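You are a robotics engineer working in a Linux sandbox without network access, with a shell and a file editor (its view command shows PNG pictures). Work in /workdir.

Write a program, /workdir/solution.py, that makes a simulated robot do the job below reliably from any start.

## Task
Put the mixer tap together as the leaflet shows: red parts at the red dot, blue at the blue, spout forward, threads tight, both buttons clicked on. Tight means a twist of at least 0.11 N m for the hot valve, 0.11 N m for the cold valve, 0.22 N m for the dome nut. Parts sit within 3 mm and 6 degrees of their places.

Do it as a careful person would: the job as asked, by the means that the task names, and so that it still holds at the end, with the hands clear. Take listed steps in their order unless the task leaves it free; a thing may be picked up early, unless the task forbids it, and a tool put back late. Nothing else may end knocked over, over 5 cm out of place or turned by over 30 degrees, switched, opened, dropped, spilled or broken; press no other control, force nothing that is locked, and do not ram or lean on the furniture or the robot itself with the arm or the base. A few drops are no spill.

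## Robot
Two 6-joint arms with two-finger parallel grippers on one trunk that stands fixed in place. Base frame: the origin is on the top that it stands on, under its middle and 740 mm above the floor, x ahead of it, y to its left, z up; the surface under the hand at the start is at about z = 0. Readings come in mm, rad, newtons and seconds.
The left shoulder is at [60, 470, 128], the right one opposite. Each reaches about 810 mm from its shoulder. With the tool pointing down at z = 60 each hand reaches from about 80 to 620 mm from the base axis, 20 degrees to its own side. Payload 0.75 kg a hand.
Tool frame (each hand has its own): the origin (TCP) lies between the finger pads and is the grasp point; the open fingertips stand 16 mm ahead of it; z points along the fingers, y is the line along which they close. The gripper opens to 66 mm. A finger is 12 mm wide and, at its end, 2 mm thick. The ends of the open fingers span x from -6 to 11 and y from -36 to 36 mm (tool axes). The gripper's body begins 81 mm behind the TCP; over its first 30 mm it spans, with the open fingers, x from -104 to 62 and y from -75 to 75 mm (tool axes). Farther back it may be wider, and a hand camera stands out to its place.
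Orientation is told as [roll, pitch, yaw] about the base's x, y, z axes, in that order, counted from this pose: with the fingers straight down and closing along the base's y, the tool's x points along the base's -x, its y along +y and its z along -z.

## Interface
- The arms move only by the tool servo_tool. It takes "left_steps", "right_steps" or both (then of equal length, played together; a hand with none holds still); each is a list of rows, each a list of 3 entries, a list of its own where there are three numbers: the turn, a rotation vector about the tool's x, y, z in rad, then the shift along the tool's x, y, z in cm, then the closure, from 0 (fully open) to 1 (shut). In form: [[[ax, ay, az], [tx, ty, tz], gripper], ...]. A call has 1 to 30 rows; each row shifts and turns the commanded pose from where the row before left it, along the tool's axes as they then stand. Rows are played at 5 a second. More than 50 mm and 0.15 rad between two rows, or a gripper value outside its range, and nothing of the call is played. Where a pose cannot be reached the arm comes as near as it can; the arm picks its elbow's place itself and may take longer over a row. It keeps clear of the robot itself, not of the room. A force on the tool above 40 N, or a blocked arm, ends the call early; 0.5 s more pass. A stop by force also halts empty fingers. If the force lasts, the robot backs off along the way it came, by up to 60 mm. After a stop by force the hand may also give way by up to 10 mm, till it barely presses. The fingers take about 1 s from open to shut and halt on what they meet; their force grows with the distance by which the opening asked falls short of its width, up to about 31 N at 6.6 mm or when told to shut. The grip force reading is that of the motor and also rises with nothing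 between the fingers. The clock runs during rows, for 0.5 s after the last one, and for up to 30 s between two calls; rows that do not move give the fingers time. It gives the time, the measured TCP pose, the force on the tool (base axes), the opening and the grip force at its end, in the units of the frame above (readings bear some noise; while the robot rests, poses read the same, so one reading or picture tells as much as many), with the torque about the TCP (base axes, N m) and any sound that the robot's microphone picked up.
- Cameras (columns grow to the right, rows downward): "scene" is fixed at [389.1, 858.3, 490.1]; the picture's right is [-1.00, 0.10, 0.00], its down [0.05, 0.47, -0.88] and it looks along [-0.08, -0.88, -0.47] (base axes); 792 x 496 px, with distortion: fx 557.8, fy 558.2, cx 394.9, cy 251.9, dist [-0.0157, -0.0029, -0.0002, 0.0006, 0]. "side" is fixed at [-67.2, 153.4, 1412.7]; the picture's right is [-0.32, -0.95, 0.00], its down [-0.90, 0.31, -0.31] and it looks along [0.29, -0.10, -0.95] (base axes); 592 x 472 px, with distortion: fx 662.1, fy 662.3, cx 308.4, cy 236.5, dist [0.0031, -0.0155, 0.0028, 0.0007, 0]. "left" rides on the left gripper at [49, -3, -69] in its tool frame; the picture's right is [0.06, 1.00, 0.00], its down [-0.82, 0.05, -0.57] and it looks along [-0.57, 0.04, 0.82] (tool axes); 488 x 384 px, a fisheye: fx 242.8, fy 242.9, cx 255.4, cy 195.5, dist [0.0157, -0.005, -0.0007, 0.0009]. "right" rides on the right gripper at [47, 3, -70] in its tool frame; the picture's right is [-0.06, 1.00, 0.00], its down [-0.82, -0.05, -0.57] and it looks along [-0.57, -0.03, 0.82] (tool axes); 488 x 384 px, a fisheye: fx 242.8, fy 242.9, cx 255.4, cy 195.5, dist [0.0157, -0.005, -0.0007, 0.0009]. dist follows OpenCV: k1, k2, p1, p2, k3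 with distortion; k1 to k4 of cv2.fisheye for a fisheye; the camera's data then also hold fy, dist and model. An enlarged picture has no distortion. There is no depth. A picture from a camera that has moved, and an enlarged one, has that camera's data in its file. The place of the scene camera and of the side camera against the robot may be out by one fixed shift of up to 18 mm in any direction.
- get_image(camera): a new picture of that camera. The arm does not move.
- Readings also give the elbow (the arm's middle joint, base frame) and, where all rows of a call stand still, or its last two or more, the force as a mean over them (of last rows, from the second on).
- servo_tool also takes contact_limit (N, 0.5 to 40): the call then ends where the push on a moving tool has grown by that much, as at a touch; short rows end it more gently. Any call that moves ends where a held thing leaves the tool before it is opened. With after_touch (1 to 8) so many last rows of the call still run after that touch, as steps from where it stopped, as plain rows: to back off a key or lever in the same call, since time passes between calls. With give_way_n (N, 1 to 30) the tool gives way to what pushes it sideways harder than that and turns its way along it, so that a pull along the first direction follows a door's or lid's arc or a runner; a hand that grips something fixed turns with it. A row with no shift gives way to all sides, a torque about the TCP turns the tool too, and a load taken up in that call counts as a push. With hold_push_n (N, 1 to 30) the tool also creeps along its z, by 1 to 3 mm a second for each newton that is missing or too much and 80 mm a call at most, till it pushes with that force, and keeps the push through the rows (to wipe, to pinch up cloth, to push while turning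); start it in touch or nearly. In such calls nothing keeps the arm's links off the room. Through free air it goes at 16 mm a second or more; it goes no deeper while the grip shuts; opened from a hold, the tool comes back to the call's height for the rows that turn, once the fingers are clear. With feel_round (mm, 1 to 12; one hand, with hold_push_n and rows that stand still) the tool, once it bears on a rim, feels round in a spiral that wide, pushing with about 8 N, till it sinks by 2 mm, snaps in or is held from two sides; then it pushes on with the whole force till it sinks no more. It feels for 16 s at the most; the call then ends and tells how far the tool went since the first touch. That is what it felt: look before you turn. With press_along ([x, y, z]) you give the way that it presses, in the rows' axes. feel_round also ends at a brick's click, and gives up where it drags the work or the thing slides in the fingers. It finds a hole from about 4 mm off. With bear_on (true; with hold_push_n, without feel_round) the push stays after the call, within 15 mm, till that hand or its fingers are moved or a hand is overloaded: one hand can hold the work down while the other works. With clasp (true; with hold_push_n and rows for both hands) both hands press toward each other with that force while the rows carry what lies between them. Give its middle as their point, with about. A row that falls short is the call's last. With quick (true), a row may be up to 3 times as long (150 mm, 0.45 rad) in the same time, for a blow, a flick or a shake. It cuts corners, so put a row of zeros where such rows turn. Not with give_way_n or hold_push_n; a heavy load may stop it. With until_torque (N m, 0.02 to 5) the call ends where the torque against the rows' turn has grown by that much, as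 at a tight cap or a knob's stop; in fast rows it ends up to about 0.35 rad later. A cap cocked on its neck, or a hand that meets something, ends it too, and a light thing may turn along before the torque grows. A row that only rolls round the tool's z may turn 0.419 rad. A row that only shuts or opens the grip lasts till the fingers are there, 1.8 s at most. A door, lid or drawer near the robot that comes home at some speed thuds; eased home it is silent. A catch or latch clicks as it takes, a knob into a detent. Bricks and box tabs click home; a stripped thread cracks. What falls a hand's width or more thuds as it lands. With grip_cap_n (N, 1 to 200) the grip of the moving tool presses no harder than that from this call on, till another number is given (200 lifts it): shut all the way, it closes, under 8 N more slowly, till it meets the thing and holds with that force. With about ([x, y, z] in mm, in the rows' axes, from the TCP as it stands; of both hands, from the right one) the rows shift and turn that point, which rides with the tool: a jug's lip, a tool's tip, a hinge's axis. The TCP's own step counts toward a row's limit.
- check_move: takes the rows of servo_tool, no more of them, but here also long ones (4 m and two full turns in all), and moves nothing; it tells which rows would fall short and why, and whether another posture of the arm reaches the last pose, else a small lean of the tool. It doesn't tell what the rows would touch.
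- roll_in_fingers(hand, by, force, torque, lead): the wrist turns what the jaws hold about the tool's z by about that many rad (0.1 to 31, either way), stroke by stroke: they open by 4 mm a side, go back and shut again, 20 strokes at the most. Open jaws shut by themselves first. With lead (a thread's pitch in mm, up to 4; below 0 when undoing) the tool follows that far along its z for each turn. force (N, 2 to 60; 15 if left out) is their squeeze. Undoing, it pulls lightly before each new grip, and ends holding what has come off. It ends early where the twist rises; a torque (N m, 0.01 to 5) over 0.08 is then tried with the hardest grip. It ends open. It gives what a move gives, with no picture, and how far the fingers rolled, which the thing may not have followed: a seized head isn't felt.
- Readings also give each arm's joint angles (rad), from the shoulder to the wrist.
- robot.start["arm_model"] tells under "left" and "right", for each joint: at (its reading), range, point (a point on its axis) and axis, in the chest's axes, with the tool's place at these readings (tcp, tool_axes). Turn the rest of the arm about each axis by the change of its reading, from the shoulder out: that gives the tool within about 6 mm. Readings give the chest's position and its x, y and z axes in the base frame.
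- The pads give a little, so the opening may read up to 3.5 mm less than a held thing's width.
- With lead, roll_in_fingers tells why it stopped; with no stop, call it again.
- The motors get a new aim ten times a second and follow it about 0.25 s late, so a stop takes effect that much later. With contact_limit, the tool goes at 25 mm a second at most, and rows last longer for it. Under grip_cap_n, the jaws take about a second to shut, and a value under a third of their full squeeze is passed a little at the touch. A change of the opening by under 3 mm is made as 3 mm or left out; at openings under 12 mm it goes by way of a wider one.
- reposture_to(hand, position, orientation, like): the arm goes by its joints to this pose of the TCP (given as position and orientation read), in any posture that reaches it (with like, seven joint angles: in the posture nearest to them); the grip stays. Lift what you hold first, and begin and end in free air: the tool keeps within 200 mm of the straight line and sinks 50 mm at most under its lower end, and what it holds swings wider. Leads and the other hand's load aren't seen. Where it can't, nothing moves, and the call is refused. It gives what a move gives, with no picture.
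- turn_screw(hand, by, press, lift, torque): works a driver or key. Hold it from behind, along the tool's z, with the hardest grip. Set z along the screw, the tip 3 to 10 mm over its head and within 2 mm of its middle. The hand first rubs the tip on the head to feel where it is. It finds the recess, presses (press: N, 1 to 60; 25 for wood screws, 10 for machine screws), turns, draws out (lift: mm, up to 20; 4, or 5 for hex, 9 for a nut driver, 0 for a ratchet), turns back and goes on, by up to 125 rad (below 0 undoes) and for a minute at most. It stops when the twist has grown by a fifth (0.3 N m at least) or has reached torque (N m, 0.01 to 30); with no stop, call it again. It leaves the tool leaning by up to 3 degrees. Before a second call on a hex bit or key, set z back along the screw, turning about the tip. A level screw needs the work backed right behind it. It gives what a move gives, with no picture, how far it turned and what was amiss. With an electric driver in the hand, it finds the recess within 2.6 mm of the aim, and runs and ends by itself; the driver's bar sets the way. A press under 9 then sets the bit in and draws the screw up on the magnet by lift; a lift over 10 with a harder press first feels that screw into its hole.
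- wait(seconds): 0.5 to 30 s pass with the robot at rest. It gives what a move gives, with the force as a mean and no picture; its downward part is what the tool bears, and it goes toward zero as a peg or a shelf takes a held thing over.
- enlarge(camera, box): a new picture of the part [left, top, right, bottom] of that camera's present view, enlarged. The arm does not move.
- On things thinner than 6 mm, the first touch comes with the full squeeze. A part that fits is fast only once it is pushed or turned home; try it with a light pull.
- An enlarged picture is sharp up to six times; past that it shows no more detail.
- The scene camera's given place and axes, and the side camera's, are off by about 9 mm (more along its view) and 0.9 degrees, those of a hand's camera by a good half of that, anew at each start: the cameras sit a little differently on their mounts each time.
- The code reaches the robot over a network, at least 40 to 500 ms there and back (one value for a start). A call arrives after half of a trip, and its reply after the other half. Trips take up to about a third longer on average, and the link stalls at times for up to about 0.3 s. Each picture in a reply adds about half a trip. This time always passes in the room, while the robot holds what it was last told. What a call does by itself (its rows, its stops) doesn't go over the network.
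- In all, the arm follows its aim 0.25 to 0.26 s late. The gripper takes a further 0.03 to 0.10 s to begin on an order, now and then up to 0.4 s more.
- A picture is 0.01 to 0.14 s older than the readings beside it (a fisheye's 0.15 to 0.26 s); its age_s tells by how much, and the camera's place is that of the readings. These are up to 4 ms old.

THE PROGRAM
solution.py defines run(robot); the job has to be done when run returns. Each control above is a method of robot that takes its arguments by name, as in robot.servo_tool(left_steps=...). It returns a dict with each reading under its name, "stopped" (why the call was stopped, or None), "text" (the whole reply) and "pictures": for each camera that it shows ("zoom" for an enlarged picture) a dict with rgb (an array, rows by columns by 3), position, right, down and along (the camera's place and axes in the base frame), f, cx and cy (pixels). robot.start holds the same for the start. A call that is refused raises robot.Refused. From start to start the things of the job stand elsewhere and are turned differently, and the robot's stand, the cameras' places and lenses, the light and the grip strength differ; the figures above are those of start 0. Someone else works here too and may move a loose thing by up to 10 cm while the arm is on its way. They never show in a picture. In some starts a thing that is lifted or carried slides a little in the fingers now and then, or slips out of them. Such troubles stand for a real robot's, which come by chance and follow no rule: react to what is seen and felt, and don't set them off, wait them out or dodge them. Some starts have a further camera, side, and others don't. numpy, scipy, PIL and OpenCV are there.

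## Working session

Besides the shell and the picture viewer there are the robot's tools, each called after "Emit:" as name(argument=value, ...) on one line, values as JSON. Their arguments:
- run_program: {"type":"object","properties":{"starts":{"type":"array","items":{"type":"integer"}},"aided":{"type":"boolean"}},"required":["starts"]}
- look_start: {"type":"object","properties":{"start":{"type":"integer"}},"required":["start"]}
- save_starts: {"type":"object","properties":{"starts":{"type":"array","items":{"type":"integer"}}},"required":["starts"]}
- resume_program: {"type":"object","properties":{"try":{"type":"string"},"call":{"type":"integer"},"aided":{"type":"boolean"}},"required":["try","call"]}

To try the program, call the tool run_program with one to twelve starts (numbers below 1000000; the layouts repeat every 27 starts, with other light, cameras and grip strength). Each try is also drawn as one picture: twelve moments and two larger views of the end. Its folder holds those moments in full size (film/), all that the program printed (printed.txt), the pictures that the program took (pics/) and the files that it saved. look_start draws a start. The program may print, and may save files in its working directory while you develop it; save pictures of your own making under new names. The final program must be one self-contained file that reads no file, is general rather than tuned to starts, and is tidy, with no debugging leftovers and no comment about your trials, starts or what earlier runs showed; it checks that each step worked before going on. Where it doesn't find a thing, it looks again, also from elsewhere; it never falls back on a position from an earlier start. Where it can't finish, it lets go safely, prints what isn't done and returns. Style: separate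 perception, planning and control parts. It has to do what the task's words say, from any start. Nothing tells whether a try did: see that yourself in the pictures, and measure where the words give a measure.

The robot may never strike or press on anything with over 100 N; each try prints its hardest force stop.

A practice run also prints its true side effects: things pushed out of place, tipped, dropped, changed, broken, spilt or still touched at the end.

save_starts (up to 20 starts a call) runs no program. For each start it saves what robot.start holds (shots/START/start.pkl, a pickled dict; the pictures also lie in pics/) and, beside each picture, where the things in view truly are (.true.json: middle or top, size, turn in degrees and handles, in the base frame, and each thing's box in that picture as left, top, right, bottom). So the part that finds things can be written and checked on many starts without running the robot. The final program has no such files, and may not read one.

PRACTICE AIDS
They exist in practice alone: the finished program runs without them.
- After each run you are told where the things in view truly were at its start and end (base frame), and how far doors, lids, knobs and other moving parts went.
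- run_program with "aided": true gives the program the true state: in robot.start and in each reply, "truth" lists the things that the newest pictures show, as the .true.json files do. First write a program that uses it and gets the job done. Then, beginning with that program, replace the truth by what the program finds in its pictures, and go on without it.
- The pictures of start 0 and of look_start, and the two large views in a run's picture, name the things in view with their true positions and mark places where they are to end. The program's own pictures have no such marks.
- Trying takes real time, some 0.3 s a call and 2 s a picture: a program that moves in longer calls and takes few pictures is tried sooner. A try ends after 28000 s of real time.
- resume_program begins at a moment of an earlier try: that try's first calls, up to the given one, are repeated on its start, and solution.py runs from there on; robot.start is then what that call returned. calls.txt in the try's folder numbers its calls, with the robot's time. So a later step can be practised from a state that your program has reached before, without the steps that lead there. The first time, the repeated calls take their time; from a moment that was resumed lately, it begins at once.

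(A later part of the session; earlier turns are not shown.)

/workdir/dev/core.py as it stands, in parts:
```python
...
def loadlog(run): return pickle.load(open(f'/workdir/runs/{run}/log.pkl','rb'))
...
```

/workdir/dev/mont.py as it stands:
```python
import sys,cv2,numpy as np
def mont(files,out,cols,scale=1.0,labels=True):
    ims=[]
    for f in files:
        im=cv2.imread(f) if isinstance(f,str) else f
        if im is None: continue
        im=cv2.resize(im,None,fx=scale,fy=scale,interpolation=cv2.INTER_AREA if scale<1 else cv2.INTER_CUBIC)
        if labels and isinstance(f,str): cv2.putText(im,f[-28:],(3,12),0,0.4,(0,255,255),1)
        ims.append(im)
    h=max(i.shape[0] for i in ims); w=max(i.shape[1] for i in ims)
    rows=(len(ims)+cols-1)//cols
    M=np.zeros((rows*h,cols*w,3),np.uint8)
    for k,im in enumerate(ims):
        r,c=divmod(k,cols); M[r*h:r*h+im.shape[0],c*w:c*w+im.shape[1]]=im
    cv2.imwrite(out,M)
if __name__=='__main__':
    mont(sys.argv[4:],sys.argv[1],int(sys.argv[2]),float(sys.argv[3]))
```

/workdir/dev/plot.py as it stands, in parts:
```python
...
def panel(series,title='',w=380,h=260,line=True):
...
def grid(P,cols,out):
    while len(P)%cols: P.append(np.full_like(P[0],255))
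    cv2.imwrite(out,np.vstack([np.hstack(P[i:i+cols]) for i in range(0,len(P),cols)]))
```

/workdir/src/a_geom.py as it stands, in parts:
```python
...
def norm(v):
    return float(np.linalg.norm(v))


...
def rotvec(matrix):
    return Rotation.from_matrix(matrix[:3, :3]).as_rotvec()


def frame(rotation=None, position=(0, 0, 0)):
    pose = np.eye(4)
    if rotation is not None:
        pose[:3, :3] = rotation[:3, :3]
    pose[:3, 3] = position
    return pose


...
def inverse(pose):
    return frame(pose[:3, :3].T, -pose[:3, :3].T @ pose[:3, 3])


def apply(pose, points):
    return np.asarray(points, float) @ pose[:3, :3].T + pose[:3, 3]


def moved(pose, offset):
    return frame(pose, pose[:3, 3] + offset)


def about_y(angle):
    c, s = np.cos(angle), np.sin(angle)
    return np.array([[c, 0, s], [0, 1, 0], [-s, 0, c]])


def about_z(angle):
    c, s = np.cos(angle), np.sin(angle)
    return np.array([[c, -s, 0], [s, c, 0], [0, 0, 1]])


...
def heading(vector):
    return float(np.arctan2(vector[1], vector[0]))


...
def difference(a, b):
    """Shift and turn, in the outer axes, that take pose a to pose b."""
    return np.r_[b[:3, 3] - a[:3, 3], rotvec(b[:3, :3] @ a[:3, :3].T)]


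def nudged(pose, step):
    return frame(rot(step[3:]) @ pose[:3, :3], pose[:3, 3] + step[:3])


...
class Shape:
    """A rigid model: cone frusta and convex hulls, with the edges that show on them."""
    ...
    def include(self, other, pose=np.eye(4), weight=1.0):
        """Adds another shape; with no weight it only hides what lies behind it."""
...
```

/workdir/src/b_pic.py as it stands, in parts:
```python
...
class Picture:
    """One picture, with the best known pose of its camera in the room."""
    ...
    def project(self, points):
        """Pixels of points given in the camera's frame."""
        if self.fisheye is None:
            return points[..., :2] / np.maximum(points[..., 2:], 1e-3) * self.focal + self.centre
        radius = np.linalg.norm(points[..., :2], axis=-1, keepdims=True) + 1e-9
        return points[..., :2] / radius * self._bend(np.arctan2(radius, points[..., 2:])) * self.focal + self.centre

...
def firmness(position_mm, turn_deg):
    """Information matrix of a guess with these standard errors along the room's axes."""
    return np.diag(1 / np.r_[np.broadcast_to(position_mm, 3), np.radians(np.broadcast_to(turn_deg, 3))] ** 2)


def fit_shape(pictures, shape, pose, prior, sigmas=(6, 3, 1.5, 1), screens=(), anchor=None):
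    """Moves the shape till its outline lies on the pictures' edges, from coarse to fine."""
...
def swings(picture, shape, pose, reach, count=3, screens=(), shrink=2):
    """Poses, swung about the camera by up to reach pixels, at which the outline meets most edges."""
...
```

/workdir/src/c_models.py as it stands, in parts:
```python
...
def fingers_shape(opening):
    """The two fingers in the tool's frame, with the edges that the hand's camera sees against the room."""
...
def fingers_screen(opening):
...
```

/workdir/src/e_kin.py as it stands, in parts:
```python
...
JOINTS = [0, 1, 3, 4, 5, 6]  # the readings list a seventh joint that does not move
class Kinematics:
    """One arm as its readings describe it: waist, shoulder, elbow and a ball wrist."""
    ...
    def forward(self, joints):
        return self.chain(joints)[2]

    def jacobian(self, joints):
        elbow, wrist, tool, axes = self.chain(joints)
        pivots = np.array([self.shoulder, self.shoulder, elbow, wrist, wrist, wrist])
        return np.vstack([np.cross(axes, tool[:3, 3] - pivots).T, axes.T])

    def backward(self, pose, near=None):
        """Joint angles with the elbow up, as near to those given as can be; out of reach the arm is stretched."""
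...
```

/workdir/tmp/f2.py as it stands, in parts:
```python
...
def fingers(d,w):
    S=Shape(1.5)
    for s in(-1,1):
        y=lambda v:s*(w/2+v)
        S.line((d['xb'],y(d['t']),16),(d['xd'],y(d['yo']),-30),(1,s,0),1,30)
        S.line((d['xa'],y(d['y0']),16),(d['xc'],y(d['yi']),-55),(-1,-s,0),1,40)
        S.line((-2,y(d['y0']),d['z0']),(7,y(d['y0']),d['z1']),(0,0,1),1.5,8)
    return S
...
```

```bash
cd /workdir; cat >> src/e_kin.py <<'E'


def read_pose(reply, hand):
    return frame(Rotation.from_euler("xyz", reply[hand + "_orientation"]).as_matrix() @ TOOL_DOWN,
                 reply[hand + "_position"])


class ArmModel(Kinematics):
    """An arm as it truly is: the errors are six joint offsets, the foot's shift and the camera's mounting."""

    SPREAD = np.array([0.012, 0.012, 0.015, 0.04, 0.04, 0.04, 5, 5, 5, 4, 4, 4, 0.012, 0.012, 0.012])

    def __init__(self, start, hand):
        super().__init__(start, hand)
        self.lens = Picture(start["pictures"][hand])
        self.told_mount = inverse(read_pose(start, hand)) @ self.lens.told
        self.errors = np.zeros(15)

    def tool(self, joints):
        return moved(self.forward(joints + self.errors[:6]), self.errors[6:9])

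    def mount(self):
        return nudged(self.told_mount, self.errors[9:])

    def camera(self, joints):
        return self.tool(joints) @ self.mount()

    def joints_for(self, pose, near=None):
        near = None if near is None else near + self.errors[:6]
        return self.backward(moved(pose, -self.errors[6:9]), near) - self.errors[:6]

    def ease(self, joints):
        """How far (rad) these joints are from their stops, a stretched elbow and a straight wrist."""
        room = np.minimum(joints - self.limits[:, 0], self.limits[:, 1] - joints)
        return min(room.min() - 0.04, joints[2] + self.errors[2] - self.crook - 0.25, joints[4] - 0.3,
                   2.2 - abs(joints[3]))


class Calibration:
    """Fits both arms' errors and the places of the tap body to all that the hands' cameras saw of it."""

    def __init__(self, models):
        self.models = models
        self.places = []  # x, y and heading of the body, one entry for each place it has stood at
        self.sights = []

    @staticmethod
    def body_at(place):
        return frame(about_z(place[2]), (place[0], place[1], 0))

    @property
    def body(self):
        return self.body_at(self.places[-1])

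    def new_place(self, pose):
        self.places.append(np.array([pose[0, 3], pose[1, 3], heading(pose[:3, 0])]))

    def add(self, model, camera, fit, joints=None):
        """Notes a fit of the body or, without joints, one of the hand's own fingers."""
        axes = np.kron(np.eye(2), camera[:3, :3])
        floor = firmness(0.3, 0.3) if joints is None else firmness(0.7, 0.25)
        spread = np.linalg.inv(axes.T @ fit.information @ axes + firmness(100, 60)) + np.linalg.inv(floor)
        weight = np.linalg.cholesky(np.linalg.inv(spread)).T
        self.sights.append((model, joints, len(self.places) - 1, inverse(camera) @ fit.pose, weight))

    def _residuals(self, values):
        for k, model in enumerate(self.models):
            model.errors = values[15 * k:15 * k + 15]
        self.places = list(values[15 * len(self.models):].reshape(-1, 3))
        rows = [model.errors / model.SPREAD for model in self.models]
        for model, joints, place, seen, weight in self.sights:
            expected = (inverse(model.mount()) if joints is None
                        else inverse(model.camera(joints)) @ self.body_at(self.places[place]))
            rows.append(weight @ difference(expected, seen))
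        return np.concatenate(rows)

    def solve(self):
        values = np.concatenate([model.errors for model in self.models] + self.places)
        fixed = 15 * len(self.models)
        for _ in range(3):
            residuals = self._residuals(values)
            rates = np.column_stack([self._residuals(values + step) - residuals
                                     for step in 1e-5 * np.eye(len(values))]) / 1e-5
            misfits = (residuals[fixed:].reshape(-1, 6) ** 2).mean(1)
            weighted = rates.T * np.r_[np.ones(fixed), np.repeat(1 / (1 + misfits / 4), 6)]
            values = values - np.linalg.solve(weighted @ rates + 1e-6 * np.eye(len(values)), weighted @ residuals)
        return np.sqrt((self._residuals(values)[fixed:].reshape(-1, 6) ** 2).mean(1))
E
cat > src/g_arm.py <<'E'
# ======================================================================================
# Control: one arm
# ======================================================================================

FRICTION = np.array([3.0, 10.0, 5.0, 4.0, 4.0, 4.0]) * 1e-3  # rad by which each joint trails its command
STIFFNESS = np.array([70.0, 265.0, 250.0, 70.0, 200.0, 9.0])  # N m / rad


class Trouble(Exception):
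    """A step did not work out."""


class Arm:
    """Moves one arm to true poses, leading each soft joint by what it has been seen to trail."""

    def __init__(self, robot, hand):
        self.robot, self.hand = robot, hand
        self.model = ArmModel(robot.start, hand)
        self.side = np.sign(self.model.shoulder[1])
        self.closure = 0.0
        self.band = np.array([-FRICTION, FRICTION])  # command minus reading at which a joint starts to move
        self.lead = np.zeros(6)
        self.read(robot.start)
        self.command = read_pose(robot.start, hand)

    def read(self, reply):
        self.reply = reply
        angles = np.array(reply[self.hand + "_joint angles"])[JOINTS]
        self.joints = self.model.backward(read_pose(reply, self.hand), angles)
        self.opening = reply[self.hand + "_width"]

    @property
    def pose(self):
        return self.model.tool(self.joints)

    def play(self, aims, **options):
        """Sends these joint commands, one a row; gives the reason for a stop, if there was one."""
        for first in range(0, len(aims), 30):
            rows = []
            for aim in aims[first:first + 30]:
                pose = self.model.forward(aim)
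                step = inverse(self.command) @ pose
                count = int(max(norm(step[:3, 3]) / 48, norm(rotvec(step)) / 0.145)) + 1
                part, ahead = rotvec(step) / count, step[:3, 3] / count / 10
                rows += [[part.tolist(), (rot(-k * part) @ ahead).tolist(), self.closure] for k in range(count)]
                self.command = pose
            for chunk in range(0, len(rows), 30):
                reply = self.robot.servo_tool(**{self.hand + "_steps": rows[chunk:chunk + 30]}, **options)
                self.read(reply)
                if reply["stopped"]:
                    self.take_up()
                    return reply["stopped"]
        return None

    def take_up(self):
        """After a stop the robot's command is the pose that it reads."""
        self.command, self.lead = read_pose(self.reply, self.hand), np.zeros(6)

    def follow(self, path, learn=True, rest=1):
        """Takes the joints through the path; in free air it learns how far they trail."""
        aims, last = [], self.joints
        way = np.zeros(6)
        for joints in path:
            way = np.where(np.abs(joints - last) > 2e-4, np.sign(joints - last), way)
            self.lead = np.where(way > 0, self.band[1], np.where(way < 0, self.band[0], self.band.mean(0)))
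            aims.append(joints + self.lead)
            last = joints
        far = np.abs(path[-1] - self.joints) > 0.03
        stopped = self.play(aims + aims[-1:] * rest)
        if learn and not stopped:
            short = (path[-1] - self.joints).clip(-0.03, 0.03)
            self.band[0] += short * ((way < 0) | far)
            self.band[1] += short * ((way > 0) | far)
            missing = (0.8 * FRICTION - (self.band[1] - self.band[0])).clip(0)
            self.band += [-missing * (way >= 0), missing * (way < 0)]
        return stopped

    def straight(self, goal, step=12.0):
        """Joints along a straight line from here to the goal."""
        start, joints = self.pose, self.joints
        change = difference(start, goal)
        count = int(max(norm(change[:3]) / step, norm(change[3:]) / (step / 200))) + 1
        path = []
        for share in np.arange(1, count + 1) / count:
            joints = self.model.joints_for(nudged(start, change * share), joints)
            path.append(joints)
        return path

    def move(self, goal, step=12.0, learn=True):
        return self.follow(self.straight(goal, step), learn)

    def settle(self, goal, within=0.4, tries=5):
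        for _ in range(tries):
            miss = difference(self.pose, goal)
            if norm(miss[:3]) < within and norm(miss[3:]) < within / 50:
                return
            self.follow(self.straight(goal), rest=0)

    def grip(self, opening, rows=1):
        self.closure = float(np.clip(1 - opening / FULL_OPENING, 0, 1))
        self.read(self.robot.servo_tool(**{self.hand + "_steps": [[[0, 0, 0], [0, 0, 0], self.closure]] * rows}))

    def look(self, centre=None, radius=0.0):
        """A picture from the hand's camera: all of it, or enlarged round a ball of this radius."""
        camera = self.model.camera(self.joints)
        if centre is None:
            reply = self.robot.get_image(camera=self.hand)
        else:
            lens, seen = self.model.lens, apply(inverse(camera), centre)
            half = max(radius * lens.focal[0] / norm(seen), 30)
            size = np.array([lens.width, lens.height])
            middle = lens.project(seen).clip(half / 2, size - half / 2)
            box = np.r_[(middle - half).clip(0), np.minimum(middle + half, size)]
            reply = self.robot.enlarge(camera=self.hand, box=[int(round(edge)) for edge in box])
        self.read(reply)
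        picture = Picture(next(iter(reply["pictures"].values())))
        told = read_pose(reply, self.hand) @ self.model.told_mount
        picture.pose = self.model.camera(self.joints) @ inverse(told) @ picture.told
        picture.screen = Shape().include(fingers_screen(self.opening), self.pose, 0)
        return picture
E
cat > dev/rec.py <<'E'
"""development helpers: a recording robot, truth access"""
import pickle,time,numpy as np
class Rec:
    def __init__(s,robot):
        s._r=robot; s.start=robot.start; s.Refused=robot.Refused; s.log=[]; s.truth={}; s.n=0; s.tag=None; s.t0=time.time()
    def __getattr__(s,k):
        f=getattr(s._r,k)
        def call(**kw):
            r=f(**kw); s.n+=1
            s.log.append(dict(call=k,n=s.n,kw=kw,r=dict(r),tag=s.tag)); return r
        return call
    def save(s,**x): pickle.dump(dict(start=dict(s.start),log=s.log,**x),open('log.pkl','wb'))
E
cat > solution.py <<'E'
import sys; sys.path.insert(0,'/workdir/dev')
from core import *
from rec import Rec
def jmove(arm,goal):
    q=arm.model.joints_for(goal); 
    if arm.model.ease(q)<0: return False
    n=int(max(np.abs(q-arm.joints).max()/0.08,2))+1
    s=arm.follow([arm.joints+(q-arm.joints)*(k/n) for k in range(1,n+1)],rest=2)
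    if s: print('STOP',s)
    return True
def view(X,dist,yaw,pitch=0,off=20,roll=0):
    R=about_z(yaw)@about_y(pitch)@rot([roll,0,0])@TOOL_DOWN; a=np.radians(off)
    d=np.array([49,0,-69.])+dist*np.array([-np.sin(a),0,np.cos(a)])
    return frame(R,np.array(X,float)-R@d)
def run(robot):
    robot=Rec(robot)
    t=[t for t in robot.start['truth'] if t['name']=='tap body'][0]
    B=frame(about_z(np.radians(t['yaw'])),[*t['centre'][:2],0])
    arms=[Arm(robot,h) for h in('left','right')]
    cal=Calibration([a.model for a in arms]); cal.new_place(B)
    for a in arms: jmove(a,frame(TOOL_DOWN,[260,a.side*430,280]))
    for a in arms:
        az=heading(B[:3,3]-a.model.shoulder)
        for k,(yaw,pitch,roll,dist,off,op) in enumerate([(0,-0.3,0,330,20,66),(1.2,0,0.3,270,30,40),(-1.2,0,-0.3,270,30,66),(0,0.1,0,260,40,20),(2.4,0.3,0,250,20,66),(-2.4,0.3,0,250,20,66)]):
            G=view(B[:3,3]+[0,0,60],dist,az+yaw,pitch,off,roll)
            a.closure=1-op/66
            if not jmove(a,G): print('unreachable',k); continue
            e=[difference(a.pose,G)[:3]]
            for i in range(4):
                a.settle(G,0.01,1); e.append(difference(a.pose,G)[:3])
            print(np.round([norm(x) for x in e],1),a.band[0]*1e3,a.band[1]*1e3)
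            robot.tag=('cal',a.hand); p=a.look(); robot.tag=None
            fs=[fit_shape([p],BODY,P,firmness(30,10),(4,2,1)) for P in swings(p,BODY,cal.body,35)]
            f=max(fs,key=lambda f:f.score)
            if f.score>0.45: cal.add(a.model,p.pose,f,a.joints)
            p.screen=None
            g=fit_shape([p],fingers_shape(a.opening),a.pose,firmness(5,1),(10,6,3,1.5,1))
            if g.score>0.5: cal.add(a.model,p.pose,g)
            print('  ',k,round(f.score,2),round(g.score,2),difference(cal.body,f.pose)*[1,1,1,57,57,57],(inverse(a.pose)@g.pose)[:3,3])
            res=cal.solve()
        print(a.hand,res,a.model.errors[:6]*1e3,a.model.errors[6:12],a.model.errors[12:]*57)
        a.closure=0
        jmove(a,frame(TOOL_DOWN,[260,a.side*430,280]))
    print(cal.places,t)
    robot.save()
E
```

```text
(no output)
```

Emit:
run_program(starts=[20], aided=true)

```text
start 20: the program crashed; ended at 13 s after 8 calls; force stops 0; side effects: none; picture: runs/010_start20/film.png
truly, at the start (base frame, mm): tap body middle [311.0, 5.0, 68.0], turned 179.0 degrees; valve shroud middle [413.0, 309.0, 22.0], turned -149.0 degrees; cross handle middle [302.0, 307.0, 18.0], turned 167.0 degrees; glide ring middle [488.0, 353.0, 19.0], turned -93.0 degrees; valve shroud middle [542.0, -360.0, 19.0], turned 179.0 degrees; cross handle middle [136.0, -255.0, 10.0], turned 157.0 degrees; glide ring middle [493.0, -270.0, 19.0], turned -87.0 degrees; check valve middle [474.0, 407.0, 32.0], turned -16.0 degrees; swivel spout middle [355.0, -323.0, 51.0], turned -87.0 degrees; hot valve middle [302.0, 198.0, 11.0], turned -118.0 degrees; hot button middle [184.0, 332.0, 7.0], turned 137.0 degrees; cold valve middle [425.0, -201.0, 19.0], turned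 -146.0 degrees; cold button middle [257.0, -172.0, 15.0], turned 24.0 degrees; dome nut middle [374.0, 230.0, 25.0], turned -47.0 degrees; drying board middle [386.0, -241.0, 21.0], turned -87.0 degrees; drying board middle [382.0, 322.0, 10.0], turned -93.0 degrees
truly, at the end (base frame, mm): tap body middle [311.0, 5.0, 68.0], turned 179.0 degrees; valve shroud middle [413.0, 309.0, 22.0], turned -149.0 degrees; cross handle middle [302.0, 307.0, 18.0], turned 167.0 degrees; glide ring middle [488.0, 353.0, 19.0], turned -93.0 degrees; valve shroud middle [542.0, -360.0, 19.0], turned 179.0 degrees; cross handle middle [136.0, -255.0, 10.0], turned 157.0 degrees; glide ring middle [493.0, -270.0, 19.0], turned -87.0 degrees; check valve middle [474.0, 407.0, 32.0], turned -16.0 degrees; swivel spout middle [355.0, -323.0, 51.0], turned -87.0 degrees; hot valve middle [302.0, 198.0, 11.0], turned -118.0 degrees; hot button middle [184.0, 332.0, 7.0], turned 137.0 degrees; cold valve middle [425.0, -201.0, 19.0], turned -146.0 degrees; cold button middle [257.0, -172.0, 15.0], turned 24.0 degrees; dome nut middle [374.0, 230.0, 25.0], turned -47.0 degrees; drying board middle [386.0, -241.0, 21.0], turned -87.0 degrees; drying board middle [382.0, 322.0, 10.0], turned -93.0 degrees
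[7.4 2.1 2.7 1.3 1.9] [ -4.38 -11.2  -13.26   4.21   0.48  -2.15] [-0.03 12.59  1.59  7.53  3.68  4.8 ]
Traceback (most recent call last):
  File "solution.py", line 32, in run
    robot.tag=('cal',a.hand); p=a.look(); robot.tag=None
                                ~~~~~~^^
  File "/workdir/src/g_arm.py", line 115, in look
    self.read(reply)
    ~~~~~~~~~^^^^^^^
  File "/workdir/src/g_arm.py", line 28, in read
    angles = np.array(reply[self.hand + "_joint angles"])[JOINTS]
                      ~~~~~^^^^^^^^^^^^^^^^^^^^^^^^^^^^^
KeyError: 'left_joint angles'
```

```bash
cd /workdir; python - <<'E'
import re
s=open('src/g_arm.py').read()
s=s.replace("""        self.read(reply)
        picture = Picture(next(iter(reply["pictures"].values())))
        told = read_pose(reply, self.hand) @ self.model.told_mount
        picture.pose = self.model.camera(self.joints) @ inverse(told) @ picture.told
""","""        picture = Picture(next(iter(reply["pictures"].values())))
        picture.pose = camera @ inverse(self.model.forward(self.joints) @ self.model.told_mount) @ picture.told
""")
open('src/g_arm.py','w').write(s)
E
cat > solution.py <<'E'
import sys; sys.path.insert(0,'/workdir/dev')
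from core import *
from rec import Rec
def run(robot):
    robot=Rec(robot)
    a=Arm(robot,'left')
    a.move(frame(about_z(-1)@TOOL_DOWN,[270,60,220]),30)
    q0=a.joints+a.lead; D=[]
    steps=np.r_[np.ones(14),-np.ones(28),np.ones(20)]
    q=q0.copy()
    for s in steps:
        q=q+s*np.array([0.6,1.5,1.,0.8,0.8,0.8])*1e-3
        a.play([q]); D.append(np.r_[q-q0,a.joints-q0]*1e3)
    for k in range(3):
        a.read(robot.wait(seconds=1)); D.append(np.r_[q-q0,a.joints-q0]*1e3)
    pickle.dump(np.array(D),open('D.pkl','wb'))
E
cat dev/plot.py
```

```text
import cv2,numpy as np
COL=[(200,0,0),(0,0,220),(0,150,0),(150,0,150),(0,140,200),(120,120,0)]
def panel(series,title='',w=380,h=260,line=True):
    im=np.full((h,w,3),255,np.uint8)
    xs=np.concatenate([s[0] for s in series]); ys=np.concatenate([s[1] for s in series])
    x0,x1,y0,y1=xs.min(),xs.max()+1e-9,ys.min(),ys.max()+1e-9
    f=lambda x,y:(int(35+(x-x0)/(x1-x0)*(w-45)),int(h-20-(y-y0)/(y1-y0)*(h-40)))
    if y0<0<y1: cv2.line(im,f(x0,0),f(x1,0),(200,200,200))
    if x0<0<x1: cv2.line(im,f(0,y0),f(0,y1),(200,200,200))
    for k,s in enumerate(series):
        P=[f(x,y) for x,y in zip(s[0],s[1])]
        for p in P: cv2.circle(im,p,2,COL[k%6],-1)
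        if line and (len(s)<3 or s[2]):
            for a,b in zip(P,P[1:]): cv2.line(im,a,b,COL[k%6])
    for t,p in((title,(60,12)),(f'{y1:.3g}',(0,24)),(f'{y0:.3g}',(0,h-20)),(f'{x0:.3g}',(30,h-4)),(f'{x1:.3g}',(w-45,h-4))): cv2.putText(im,t,p,0,0.4,(0,0,0),1)
    return im
def grid(P,cols,out):
    while len(P)%cols: P.append(np.full_like(P[0],255))
    cv2.imwrite(out,np.vstack([np.hstack(P[i:i+cols]) for i in range(0,len(P),cols)]))
```

Emit:
run_program(starts=[20], aided=true)

```text
start 20: the program ran to its end; ended at 57 s after 66 calls; force stops 0; side effects: none; picture: runs/011_start20/film.png
truly, at the start (base frame, mm): tap body middle [311.0, 5.0, 68.0], turned 179.0 degrees; valve shroud middle [413.0, 309.0, 22.0], turned -149.0 degrees; cross handle middle [302.0, 307.0, 18.0], turned 167.0 degrees; glide ring middle [488.0, 353.0, 19.0], turned -93.0 degrees; valve shroud middle [542.0, -360.0, 19.0], turned 179.0 degrees; cross handle middle [136.0, -255.0, 10.0], turned 157.0 degrees; glide ring middle [493.0, -270.0, 19.0], turned -87.0 degrees; check valve middle [474.0, 407.0, 32.0], turned -16.0 degrees; swivel spout middle [355.0, -323.0, 51.0], turned -87.0 degrees; hot valve middle [302.0, 198.0, 11.0], turned -118.0 degrees; hot button middle [184.0, 332.0, 7.0], turned 137.0 degrees; cold valve middle [425.0, -201.0, 19.0], turned -146.0 degrees; cold button middle [257.0, -172.0, 15.0], turned 24.0 degrees; dome nut middle [374.0, 230.0, 25.0], turned -47.0 degrees; drying board middle [386.0, -241.0, 21.0], turned -87.0 degrees; drying board middle [382.0, 322.0, 10.0], turned -93.0 degrees
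truly, at the end (base frame, mm): tap body middle [311.0, 5.0, 68.0], turned 179.0 degrees; valve shroud middle [413.0, 309.0, 22.0], turned -149.0 degrees; cross handle middle [302.0, 307.0, 18.0], turned 167.0 degrees; glide ring middle [488.0, 353.0, 19.0], turned -93.0 degrees; valve shroud middle [542.0, -360.0, 19.0], turned 179.0 degrees; cross handle middle [136.0, -255.0, 10.0], turned 157.0 degrees; glide ring middle [493.0, -270.0, 19.0], turned -87.0 degrees; check valve middle [474.0, 407.0, 32.0], turned -16.0 degrees; swivel spout middle [355.0, -323.0, 51.0], turned -87.0 degrees; hot valve middle [302.0, 198.0, 11.0], turned -118.0 degrees; hot button middle [184.0, 332.0, 7.0], turned 137.0 degrees; cold valve middle [425.0, -201.0, 19.0], turned -146.0 degrees; cold button middle [257.0, -172.0, 15.0], turned 24.0 degrees; dome nut middle [374.0, 230.0, 25.0], turned -47.0 degrees; drying board middle [386.0, -241.0, 21.0], turned -87.0 degrees; drying board middle [382.0, 322.0, 10.0], turned -93.0 degrees
```

```bash
cd /workdir; python - <<'E'
import sys; sys.path.insert(0,'dev')
from core import *
D=pickle.load(open('runs/011_start20/D.pkl','rb'))
np.set_printoptions(precision=1,linewidth=400)
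for j in range(6):
    print(j,' '.join(f'{x:.1f}' for x in D[:,6+j]))
print(' '.join(f'{x:.0f}' for x in D[:,2]))
E
```

```text
0 -3.2 -3.2 -3.3 -2.5 -2.5 -3.3 -2.5 -2.8 -2.8 -2.5 -0.8 -0.1 5.8 7.2 8.5 7.9 7.1 7.2 7.8 6.9 6.5 7.0 7.0 7.0 6.8 6.9 5.8 4.2 4.1 3.8 4.4 4.5 3.1 3.2 2.9 2.9 3.0 2.9 2.8 2.9 2.1 2.4 1.6 1.9 1.4 1.2 1.1 1.1 0.9 0.9 1.3 0.7 0.6 0.6 0.5 0.7 0.6 0.7 0.6 0.7 0.8 1.6 1.7 1.7 1.8
1 -10.8 -8.9 -4.0 -1.4 -0.5 -1.3 -0.3 7.6 7.6 7.7 7.8 9.4 17.5 17.9 18.7 20.6 20.5 20.6 21.0 20.3 21.3 19.9 19.9 20.6 20.8 21.2 20.6 20.5 20.7 19.6 18.1 19.1 19.2 18.9 18.9 19.0 18.0 17.4 18.4 16.6 17.3 16.3 15.3 15.1 14.2 14.4 14.1 13.1 12.5 12.5 12.2 13.5 12.6 12.6 12.9 12.5 11.9 12.3 12.1 11.8 12.5 11.1 11.7 11.6 11.0
2 6.5 4.3 5.6 2.8 1.8 2.0 0.8 4.7 4.7 5.8 9.3 9.5 8.5 8.8 9.9 4.3 4.5 4.3 2.7 4.9 3.4 5.1 5.1 4.4 3.7 2.8 2.7 2.8 1.7 2.7 3.4 1.8 1.0 0.1 -0.3 -0.7 0.1 0.3 -1.7 0.5 -1.7 -0.7 0.1 0.0 -0.3 -0.6 -0.5 -0.9 -0.5 -0.9 -0.3 -3.8 -2.7 -2.7 -2.4 -2.2 -1.0 -0.2 0.1 1.2 0.2 2.7 2.1 2.9 4.2
3 -4.0 -3.7 -4.0 -5.6 -5.6 -3.9 -5.7 0.6 0.6 0.5 -0.2 4.4 6.5 6.5 4.7 4.9 3.5 3.4 1.6 0.7 0.6 -1.7 -1.7 -1.8 -1.9 -1.9 -2.1 -0.8 -0.9 -6.0 -8.1 -8.3 -6.5 -10.8 -9.0 -9.0 -11.3 -11.4 -12.1 -12.4 -12.4 -14.4 -12.9 -13.2 -13.1 -13.1 -13.1 -12.7 -12.6 -12.6 -12.6 -7.1 -7.1 -7.1 -7.1 -8.0 -4.9 -5.0 -2.8 -2.8 -2.3 -2.3 -2.1 -2.1 -2.1
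4 -4.8 -2.4 3.6 5.9 6.1 4.4 5.9 9.5 9.5 7.3 4.7 6.2 15.1 14.3 13.7 19.3 17.5 16.6 19.1 12.6 13.2 11.1 11.1 10.2 10.6 11.2 11.8 7.7 8.5 8.2 8.3 7.9 8.3 8.0 6.2 6.6 5.0 4.4 0.4 -2.9 -0.5 -0.2 -4.3 -7.0 -4.8 -4.7 -4.5 0.8 1.2 1.5 1.3 5.8 5.6 5.6 4.2 5.4 4.4 2.2 2.9 2.1 6.3 5.2 6.2 5.5 4.8
5 3.8 3.8 10.7 14.2 14.2 15.7 16.3 16.7 16.7 19.0 20.6 22.8 17.0 17.3 18.3 16.8 14.9 14.9 15.3 12.3 9.9 10.1 10.1 10.0 7.9 8.0 3.9 1.4 -0.7 -1.6 -0.3 -1.2 -6.4 -6.8 -6.8 -6.8 -7.0 -7.1 -9.2 -8.2 -11.0 -12.9 -13.4 -13.1 -13.7 -13.9 -14.0 -14.0 -12.2 -12.2 -10.8 -6.8 -6.8 -6.8 -2.0 -1.9 0.4 0.5 2.6 2.8 1.9 2.8 4.9 4.9 5.0
1 2 3 4 5 6 7 8 9 10 11 12 13 14 13 12 11 10 9 8 7 6 5 4 3 2 1 0 -1 -2 -3 -4 -5 -6 -7 -8 -9 -10 -11 -12 -13 -14 -13 -12 -11 -10 -9 -8 -7 -6 -5 -4 -3 -2 -1 0 1 2 3 4 5 6 6 6 6
```

```bash
cd /workdir; cat >> solution.py <<'E'
    robot.save()
E
sed -i 's/    for k in range(3):/    for k in range(8):/' solution.py
python - <<'E'
import sys; sys.path.insert(0,'/workdir/dev')
from core import *
d=loadlog('005_start0'); K=Kinematics(d['start'],'left')
E=[]
for e in d['log'][:400]:
    r=e['r']; q=np.array(r['left_joint angles'])[JOINTS]
    E.append(np.r_[K.backward(read_pose(r,'left'),q)-q, difference(K.forward(q),read_pose(r,'left'))*[1e-3,1e-3,1e-3,1,1,1]]*1e3)
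E=np.array(E); print(E.mean(0),E.std(0)); print(E[10:20])
E
```

```text
[ 0.13 -0.16 -0.17 -0.62 -0.1   0.81  0.08 -0.    0.12 -0.03 -0.76  0.67] [0.67 0.75 1.14 0.88 1.07 0.88 0.25 0.26 0.34 1.04 1.   1.03]
[[ 0.03  0.54 -0.06  1.    0.66  0.17 -0.22 -0.04 -0.2   0.45  1.45  0.14]
 [ 0.37 -0.18  0.72  0.64 -2.32  0.16 -0.09 -0.41 -0.15 -1.84 -0.41 -0.1 ]
 [-0.32 -0.12 -1.65  0.12  1.12  0.14  0.16 -0.04  0.54 -0.61 -0.25  0.42]
 [ 0.12 -0.27  0.68  0.89  0.79  0.24 -0.36  0.15 -0.05  0.57  1.38  0.11]
 [ 0.37 -0.41  1.07 -0.45  0.19  0.82 -0.21  0.21 -0.13  1.04  0.02  0.41]
 [ 0.73 -1.21  1.39 -0.27 -1.59  2.06 -0.25 -0.09  0.09 -0.85 -1.08  1.39]
 [ 0.8  -0.81  0.33 -2.18 -0.91  0.48  0.11  0.    0.21 -0.   -2.61 -0.39]
 [ 0.68 -0.84 -1.53 -2.33  0.35  1.36  0.26 -0.09  0.77 -0.38 -3.13  0.52]
 [ 0.78 -0.48 -0.13 -1.05 -0.68  1.46 -0.04 -0.18  0.21 -0.4  -1.66  0.65]
 [ 0.19 -0.76  0.   -1.13  0.47  1.1   0.05  0.19  0.32  0.46 -1.18  0.82]]
```

Emit:
run_program(starts=[20], aided=true)

```text
start 20: the program ran to its end; ended at 65 s after 71 calls; force stops 0; side effects: none; picture: runs/012_start20/film.png
truly, at the start (base frame, mm): tap body middle [311.0, 5.0, 68.0], turned 179.0 degrees; valve shroud middle [413.0, 309.0, 22.0], turned -149.0 degrees; cross handle middle [302.0, 307.0, 18.0], turned 167.0 degrees; glide ring middle [488.0, 353.0, 19.0], turned -93.0 degrees; valve shroud middle [542.0, -360.0, 19.0], turned 179.0 degrees; cross handle middle [136.0, -255.0, 10.0], turned 157.0 degrees; glide ring middle [493.0, -270.0, 19.0], turned -87.0 degrees; check valve middle [474.0, 407.0, 32.0], turned -16.0 degrees; swivel spout middle [355.0, -323.0, 51.0], turned -87.0 degrees; hot valve middle [302.0, 198.0, 11.0],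 turned -118.0 degrees; hot button middle [184.0, 332.0, 7.0], turned 137.0 degrees; cold valve middle [425.0, -201.0, 19.0], turned -146.0 degrees; cold button middle [257.0, -172.0, 15.0], turned 24.0 degrees; dome nut middle [374.0, 230.0, 25.0], turned -47.0 degrees; drying board middle [386.0, -241.0, 21.0], turned -87.0 degrees; drying board middle [382.0, 322.0, 10.0], turned -93.0 degrees
truly, at the end (base frame, mm): tap body middle [311.0, 5.0, 68.0], turned 179.0 degrees; valve shroud middle [413.0, 309.0, 22.0], turned -149.0 degrees; cross handle middle [302.0, 307.0, 18.0], turned 167.0 degrees; glide ring middle [488.0, 353.0, 19.0], turned -93.0 degrees; valve shroud middle [542.0, -360.0, 19.0], turned 179.0 degrees; cross handle middle [136.0, -255.0, 10.0], turned 157.0 degrees; glide ring middle [493.0, -270.0, 19.0], turned -87.0 degrees; check valve middle [474.0, 407.0, 32.0], turned -16.0 degrees; swivel spout middle [355.0, -323.0, 51.0], turned -87.0 degrees; hot valve middle [302.0, 198.0, 11.0], turned -118.0 degrees; hot button middle [184.0, 332.0, 7.0], turned 137.0 degrees; cold valve middle [425.0, -201.0, 19.0], turned -146.0 degrees; cold button middle [257.0, -172.0, 15.0], turned 24.0 degrees; dome nut middle [374.0, 230.0, 25.0], turned -47.0 degrees; drying board middle [386.0, -241.0, 21.0], turned -87.0 degrees; drying board middle [382.0, 322.0, 10.0], turned -93.0 degrees
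```

```bash
cd /workdir; python - <<'E'
import sys; sys.path.insert(0,'dev')
from core import *
from plot import *
D=pickle.load(open('runs/012_start20/D.pkl','rb'))
L=loadlog('012_start20')['log']
Q=np.array([np.array(e['r']['left_joint angles'])[JOINTS] for e in L[1:]])*1e3
grid([panel([(D[:,j],D[:,6+j]),(D[:,j],Q[:,j]-Q[:,j].mean()+D[:,6+j].mean())],f'j{j}') for j in range(6)],3,'tmp/a.png')
for e in L[-10:]: r=e['r']; print(r['left_position'],r['left_orientation'],r['left_joint angles'],r['left_force'],r.get('left_mean force'))
print(L[5]['r']['text'])
E
```

```text
[275.5, 63.3, 212.5] [0.009, 0.031, -0.951] [1.086, 0.386, 0.0, 1.089, -0.005, 1.698, 0.133] [1.2, -1.3, 2.1] None
[275.4, 63.3, 212.4] [0.009, 0.031, -0.951] [1.086, 0.386, 0.0, 1.089, -0.005, 1.698, 0.134] [1.1, -0.9, 1.3] None
[275.2, 63.3, 212.2] [0.009, 0.032, -0.949] [1.086, 0.386, 0.0, 1.091, -0.005, 1.698, 0.136] [0.1, 0.9, -0.4] [0.9, -0.18, 0.61]
[275.1, 63.3, 212.1] [0.009, 0.033, -0.947] [1.086, 0.386, 0.0, 1.091, -0.005, 1.7, 0.136] [-0.2, 1.1, 0.0] [0.36, 1.41, -0.63]
[275.0, 63.3, 211.8] [0.009, 0.033, -0.947] [1.086, 0.386, 0.0, 1.091, -0.003, 1.7, 0.138] [0.1, 1.5, -1.3] [0.08, 1.77, -0.42]
[275.0, 63.3, 211.7] [0.009, 0.033, -0.947] [1.086, 0.387, 0.0, 1.091, -0.003, 1.7, 0.138] [-0.4, 2.0, -0.9] [-0.02, 1.89, -0.67]
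[274.9, 63.4, 211.6] [0.009, 0.035, -0.946] [1.086, 0.387, 0.0, 1.091, -0.003, 1.7, 0.138] [-0.4, 1.8, -1.3] [-0.05, 1.73, -0.51]
[274.9, 63.4, 211.5] [0.009, 0.035, -0.946] [1.087, 0.387, 0.0, 1.091, -0.003, 1.7, 0.14] [0.0, 1.7, -0.5] [-0.16, 1.63, -0.76]
[274.8, 63.4, 211.4] [0.009, 0.035, -0.946] [1.087, 0.387, 0.0, 1.091, -0.003, 1.7, 0.14] [-0.2, 2.0, -1.5] [0.04, 2.05, -0.75]
[274.8, 63.4, 211.3] [0.009, 0.035, -0.946] [1.087, 0.387, 0.0, 1.091, -0.003, 1.7, 0.14] [-1.0, 1.8, -1.2] [0.16, 1.8, -1.06]
time_s: 6.4
left_position: [275.6, 64.6, 216.7]
left_orientation: [0.007, 0.023, -0.941]
left_force: [-2.0, 6.9, -0.3]
left_ft_torque: [-0.53, -0.1, 0.15]
left_width: 66.0
left_grip_force: 0.1
left_joint angles: [1.084, 0.375, 0.0, 1.093, -0.003, 1.698, 0.141]
left_elbow: [136.9, 324.0, 385.1]
right_position: [336.3, -117.5, 257.2]
right_orientation: [-0.017, 0.007, -0.002]
right_force: [0.3, -2.2, -0.9]
right_ft_torque: [0.19, 0.0, 0.0]
right_width: 66.0
right_grip_force: 0.2
right_joint angles: [0.908, 0.353, 0.0, 0.991, -0.003, 1.817, 0.909]
right_elbow: [158.1, -344.2, 388.8]
left joints allow a turn about the tool's z of: [3.142, -2.793]
chest position: [-0.1, 0.1, 128.1]
chest axes: [[1.0, 0.0, 0.0], [0.0, 1.0, 0.0], [0.0, 0.0, 1.0]]
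```

View /workdir/tmp/a.png

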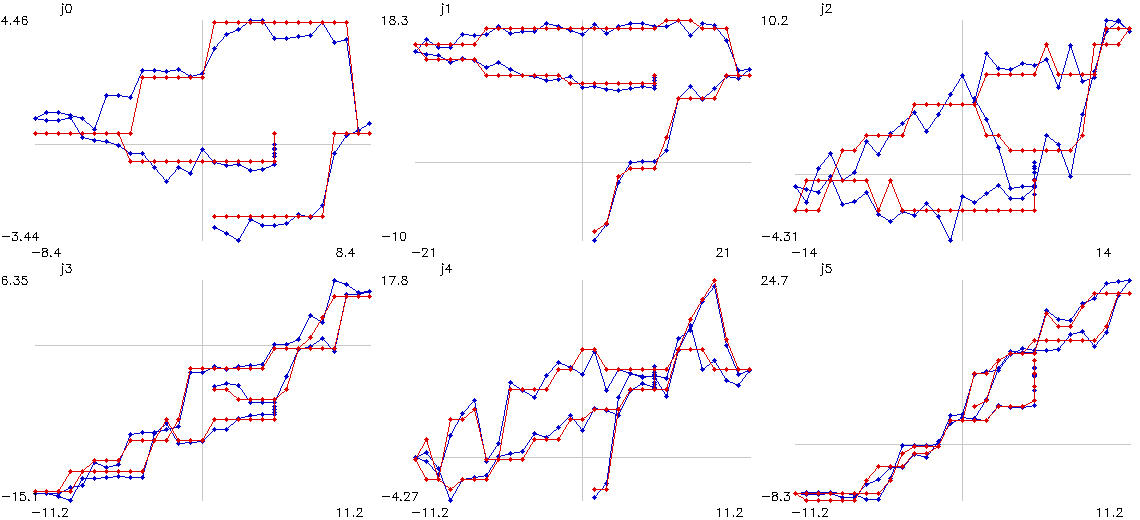

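```bash
cd /workdir; python - <<'E'
import sys; sys.path.insert(0,'dev')
from core import *
from plot import *
D=pickle.load(open('runs/012_start20/D.pkl','rb'))
d=loadlog('012_start20'); L=d['log']; K=Kinematics(d['start'],'left')
Tq=[]
for e in L[1:]:
    r=e['r']; q=np.array(r['left_joint angles'])[JOINTS]; Jm=K.jacobian(q); Jm[:3]/=1000
    Tq.append(Jm.T@np.r_[r['left_force'],r['left_ft_torque']])
Tq=np.array(Tq)
grid([panel([(D[:,j]-D[:,6+j],Tq[:,j])],f'tau vs lag j{j}',h=200) for j in range(6)],3,'tmp/a.png')
print(L[5]['kw'])
E
```

```text
{'left_steps': [[[0.00033580593460129946, 0.003376749640245352, -0.00011567023602380729], [0.023205287978812807, -0.04023824718257174, 0.09841109754920012], 0.0]]}
```

View /workdir/tmp/a.png

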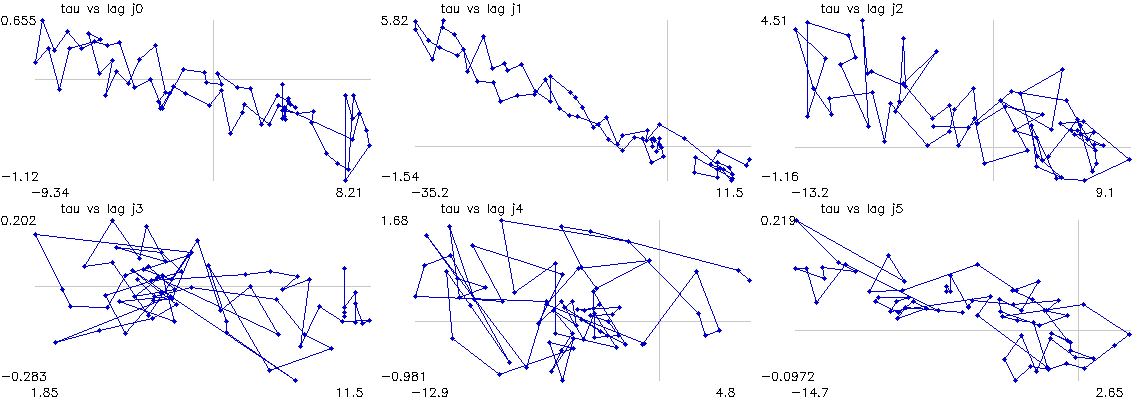

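```bash
cd /workdir; cat > solution.py <<'E'
import sys; sys.path.insert(0,'/workdir/dev')
from core import *
from rec import Rec
def run(robot):
    robot=Rec(robot)
    a=Arm(robot,'left')
    a.move(frame(about_z(-1)@TOOL_DOWN,[270,60,200]),30)
    q=a.joints+a.lead
    def t(name,dqs,n=1,**kw):
        nonlocal q
        print(name)
        for dq in dqs:
            P=a.pose; j=a.joints; dq=np.array(dq)*1e-3
            a.play([q+dq*(k+1)/n for k in range(n)],**kw); q=q+dq
            d=difference(P,a.pose); print('  ',dq*1e3,np.round((a.joints-j)*1e3,1),np.round(about_z(-a.joints[0]*a.model.signs[0])@d[:3],1))
    e=np.eye(6)
    t('zero',[0*e[0]]*4)
    t('shoulder',[e[1]*10]*5)
    t('shoulder slow',[e[1]*10]*3,4)
    t('wrist',[e[4]*10,e[4]*5,e[4]*5,e[4]*3,-e[4]*10,-e[4]*5,-e[4]*5,e[3]*10,e[3]*5,e[3]*5,-e[3]*10,-e[3]*5,-e[3]*5])
    t('wrist slow',[e[4]*10,e[4]*5,e[4]*5,e[4]*3,-e[4]*10,-e[4]*5,-e[4]*5],4)
    t('up',[-e[1]*20]*4)
    t('waist',[e[0]*8,e[0]*4,e[0]*4,e[0]*4,-e[0]*12,-e[0]*4,-e[0]*4])
    t('elbow',[e[2]*10,e[2]*5,e[2]*5,e[2]*5,-e[2]*15,-e[2]*5,-e[2]*5])
    robot.save()
E
```

```text
(no output)
```

Emit:
run_program(starts=[20])

```text
start 20: the program ran to its end; ended at 49 s after 51 calls; force stops 0; side effects: none; picture: runs/013_start20/film.png
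truly, at the start (base frame, mm): tap body middle [311.0, 5.0, 68.0], turned 179.0 degrees; valve shroud middle [413.0, 309.0, 22.0], turned -149.0 degrees; cross handle middle [302.0, 307.0, 18.0], turned 167.0 degrees; glide ring middle [488.0, 353.0, 19.0], turned -93.0 degrees; valve shroud middle [542.0, -360.0, 19.0], turned 179.0 degrees; cross handle middle [136.0, -255.0, 10.0], turned 157.0 degrees; glide ring middle [493.0, -270.0, 19.0], turned -87.0 degrees; check valve middle [474.0, 407.0, 32.0], turned -16.0 degrees; swivel spout middle [355.0, -323.0, 51.0], turned -87.0 degrees; hot valve middle [302.0, 198.0, 11.0], turned -118.0 degrees; hot button middle [184.0, 332.0, 7.0], turned 137.0 degrees; cold valve middle [425.0, -201.0, 19.0], turned -146.0 degrees; cold button middle [257.0, -172.0, 15.0], turned 24.0 degrees; dome nut middle [374.0, 230.0, 25.0], turned -47.0 degrees; drying board middle [386.0, -241.0, 21.0], turned -87.0 degrees; drying board middle [382.0, 322.0, 10.0], turned -93.0 degrees
truly, at the end (base frame, mm): tap body middle [311.0, 5.0, 68.0], turned 179.0 degrees; valve shroud middle [413.0, 309.0, 22.0], turned -149.0 degrees; cross handle middle [302.0, 307.0, 18.0], turned 167.0 degrees; glide ring middle [488.0, 353.0, 19.0], turned -93.0 degrees; valve shroud middle [542.0, -360.0, 19.0], turned 179.0 degrees; cross handle middle [136.0, -255.0, 10.0], turned 157.0 degrees; glide ring middle [493.0, -270.0, 19.0], turned -87.0 degrees; check valve middle [474.0, 407.0, 32.0], turned -16.0 degrees; swivel spout middle [355.0, -323.0, 51.0], turned -87.0 degrees; hot valve middle [302.0, 198.0, 11.0], turned -118.0 degrees; hot button middle [184.0, 332.0, 7.0], turned 137.0 degrees; cold valve middle [425.0,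 -201.0, 19.0], turned -146.0 degrees; cold button middle [257.0, -172.0, 15.0], turned 24.0 degrees; dome nut middle [374.0, 230.0, 25.0], turned -47.0 degrees; drying board middle [386.0, -241.0, 21.0], turned -87.0 degrees; drying board middle [382.0, 322.0, 10.0], turned -93.0 degrees
4 -0.8]
   [-0. -0. -0. -0. -5. -0.] [-0.   0.4 -1.1  0.7 -2.3  0.1] [ 0.7 -0.1  0.1]
   [ 0.  0.  0. 10.  0.  0.] [ 0.7 -0.6  1.1  1.7 -4.6  0.9] [ 0.7 -0.7 -0.1]
   [0. 0. 0. 5. 0. 0.] [-1.   0.1 -0.4 12.4 -3.9 -2.4] [ 0.9 -2.  -0. ]
   [0. 0. 0. 5. 0. 0.] [ 0.6  0.2 -0.1 -0.8 -0.1  2.6] [ 0.  -0.1 -0.1]
   [ -0.  -0.  -0. -10.  -0.  -0.] [ 0.   0.  -0.  -0.1  0.  -1. ] [-0. -0.  0.]
   [-0. -0. -0. -5. -0. -0.] [ 0.2 -0.3  0.7 -5.3  0.  -4. ] [-0.2  1.  -0.1]
   [-0. -0. -0. -5. -0. -0.] [ 0.3  0.7 -1.2 -5.   0.9  0.1] [0.1 0.8 0. ]
wrist slow
   [ 0.  0.  0.  0. 10.  0.] [-0.1 -0.4  4.1 -0.4  4.3 -1.1] [-1.7  0.1 -0.9]
   [0. 0. 0. 0. 5. 0.] [0. 0. 0. 0. 0. 0.] [0. 0. 0.]
   [0. 0. 0. 0. 5. 0.] [ 0.   0.9 -2.5 -4.8 11.1  2.7] [-1.6  1.   0.5]
   [0. 0. 0. 0. 3. 0.] [ 0.1  0.4 -0.6  0.   0.2  0.1] [ 0.1 -0.   0. ]
   [ -0.  -0.  -0.  -0. -10.  -0.] [-0.1 -0.2 -0.7  1.5 -4.3  0.1] [ 1.  -0.3  0.2]
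   [-0. -0. -0. -0. -5. -0.] [ 0.2  0.7 -1.1  0.   0.4  0.2] [ 0.2 -0.1 -0. ]
   [-0. -0. -0. -0. -5. -0.] [ 0.   0.4 -0.6 -0.8 -8.8  0.1] [ 1.9  0.2 -0.2]
up
   [ -0. -20.  -0.  -0.  -0.  -0.] [-0.2 -0.7  1.1 -0.  -0.4 -0.2] [-0.2  0.1  0. ]
   [ -0. -20.  -0.  -0.  -0.  -0.] [  0.6 -22.    2.5  -1.4  -6.6   0.8] [-0.   0.   9.4]
   [ -0. -20.  -0.  -0.  -0.  -0.] [  0.2 -16.4  -2.2   0.5   2.5   0.3] [-0.8 -0.2  8.3]
   [ -0. -20.  -0.  -0.  -0.  -0.] [ -0.  -20.1  -0.2   0.2   1.2   0.1] [-1.3 -0.   9.4]
waist
   [8. 0. 0. 0. 0. 0.] [ 4.3 -2.3 -0.5  3.7 -0.6  0.5] [ 0.1 -2.7  1.2]
   [4. 0. 0. 0. 0. 0.] [ 5.  -0.5 -0.1 -1.9  0.9  1.9] [-0.2 -1.9  0.3]
   [4. 0. 0. 0. 0. 0.] [ 1.8 -0.3  0.2 -1.8  0.3  6.7] [-0.1 -0.5  0.1]
   [4. 0. 0. 0. 0. 0.] [-0.5 -0.5  0.8  2.  -0.5 -0.4] [-0.1 -0.2 -0. ]
   [-12.  -0.  -0.  -0.  -0.  -0.] [ 0.  -0.4  0.3 -2.1  0.3 -2.1] [-0.1  0.4  0.1]
   [-4. -0. -0. -0. -0. -0.] [-4.4 -0.4  0.7  2.8 -0.5 -5.3] [-0.   1.5  0. ]
   [-4. -0. -0. -0. -0. -0.] [-2.7 -0.1 -1.1 -0.1  1.2 -2.7] [-0.   1.3  0.4]
elbow
   [ 0.  0. 10.  0.  0.  0.] [-2.  -0.7  4.5  2.1 -2.  -2.9] [-0.5  0.5 -1. ]
   [0. 0. 5. 0. 0. 0.] [-0.1 -1.1  9.9 -2.4 -2.5  0.7] [-1.5  0.5 -2.4]
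   [0. 0. 5. 0. 0. 0.] [-0.  -0.3  2.1  1.2  0.   0. ] [-0.4 -0.2 -0.5]
   [0. 0. 5. 0. 0. 0.] [-0.6 -0.7  8.  -0.4 -0.2 -1.7] [-1.6  0.4 -2. ]
   [ -0.  -0. -15.  -0.  -0.  -0.] [-0.1  1.2 -5.1 -1.8  6.1 -0.2] [-0.1  0.4  1. ]
   [-0. -0. -5. -0. -0. -0.] [ 1.  -1.2 -7.8 -0.9 -2.   2. ] [ 1.9 -0.3  2.8]
   [-0. -0. -5. -0. -0. -0.] [ 0.2 -0.3 -2.2 -0.2  0.5 -0.8] [ 0.3 -0.   0.8]
```

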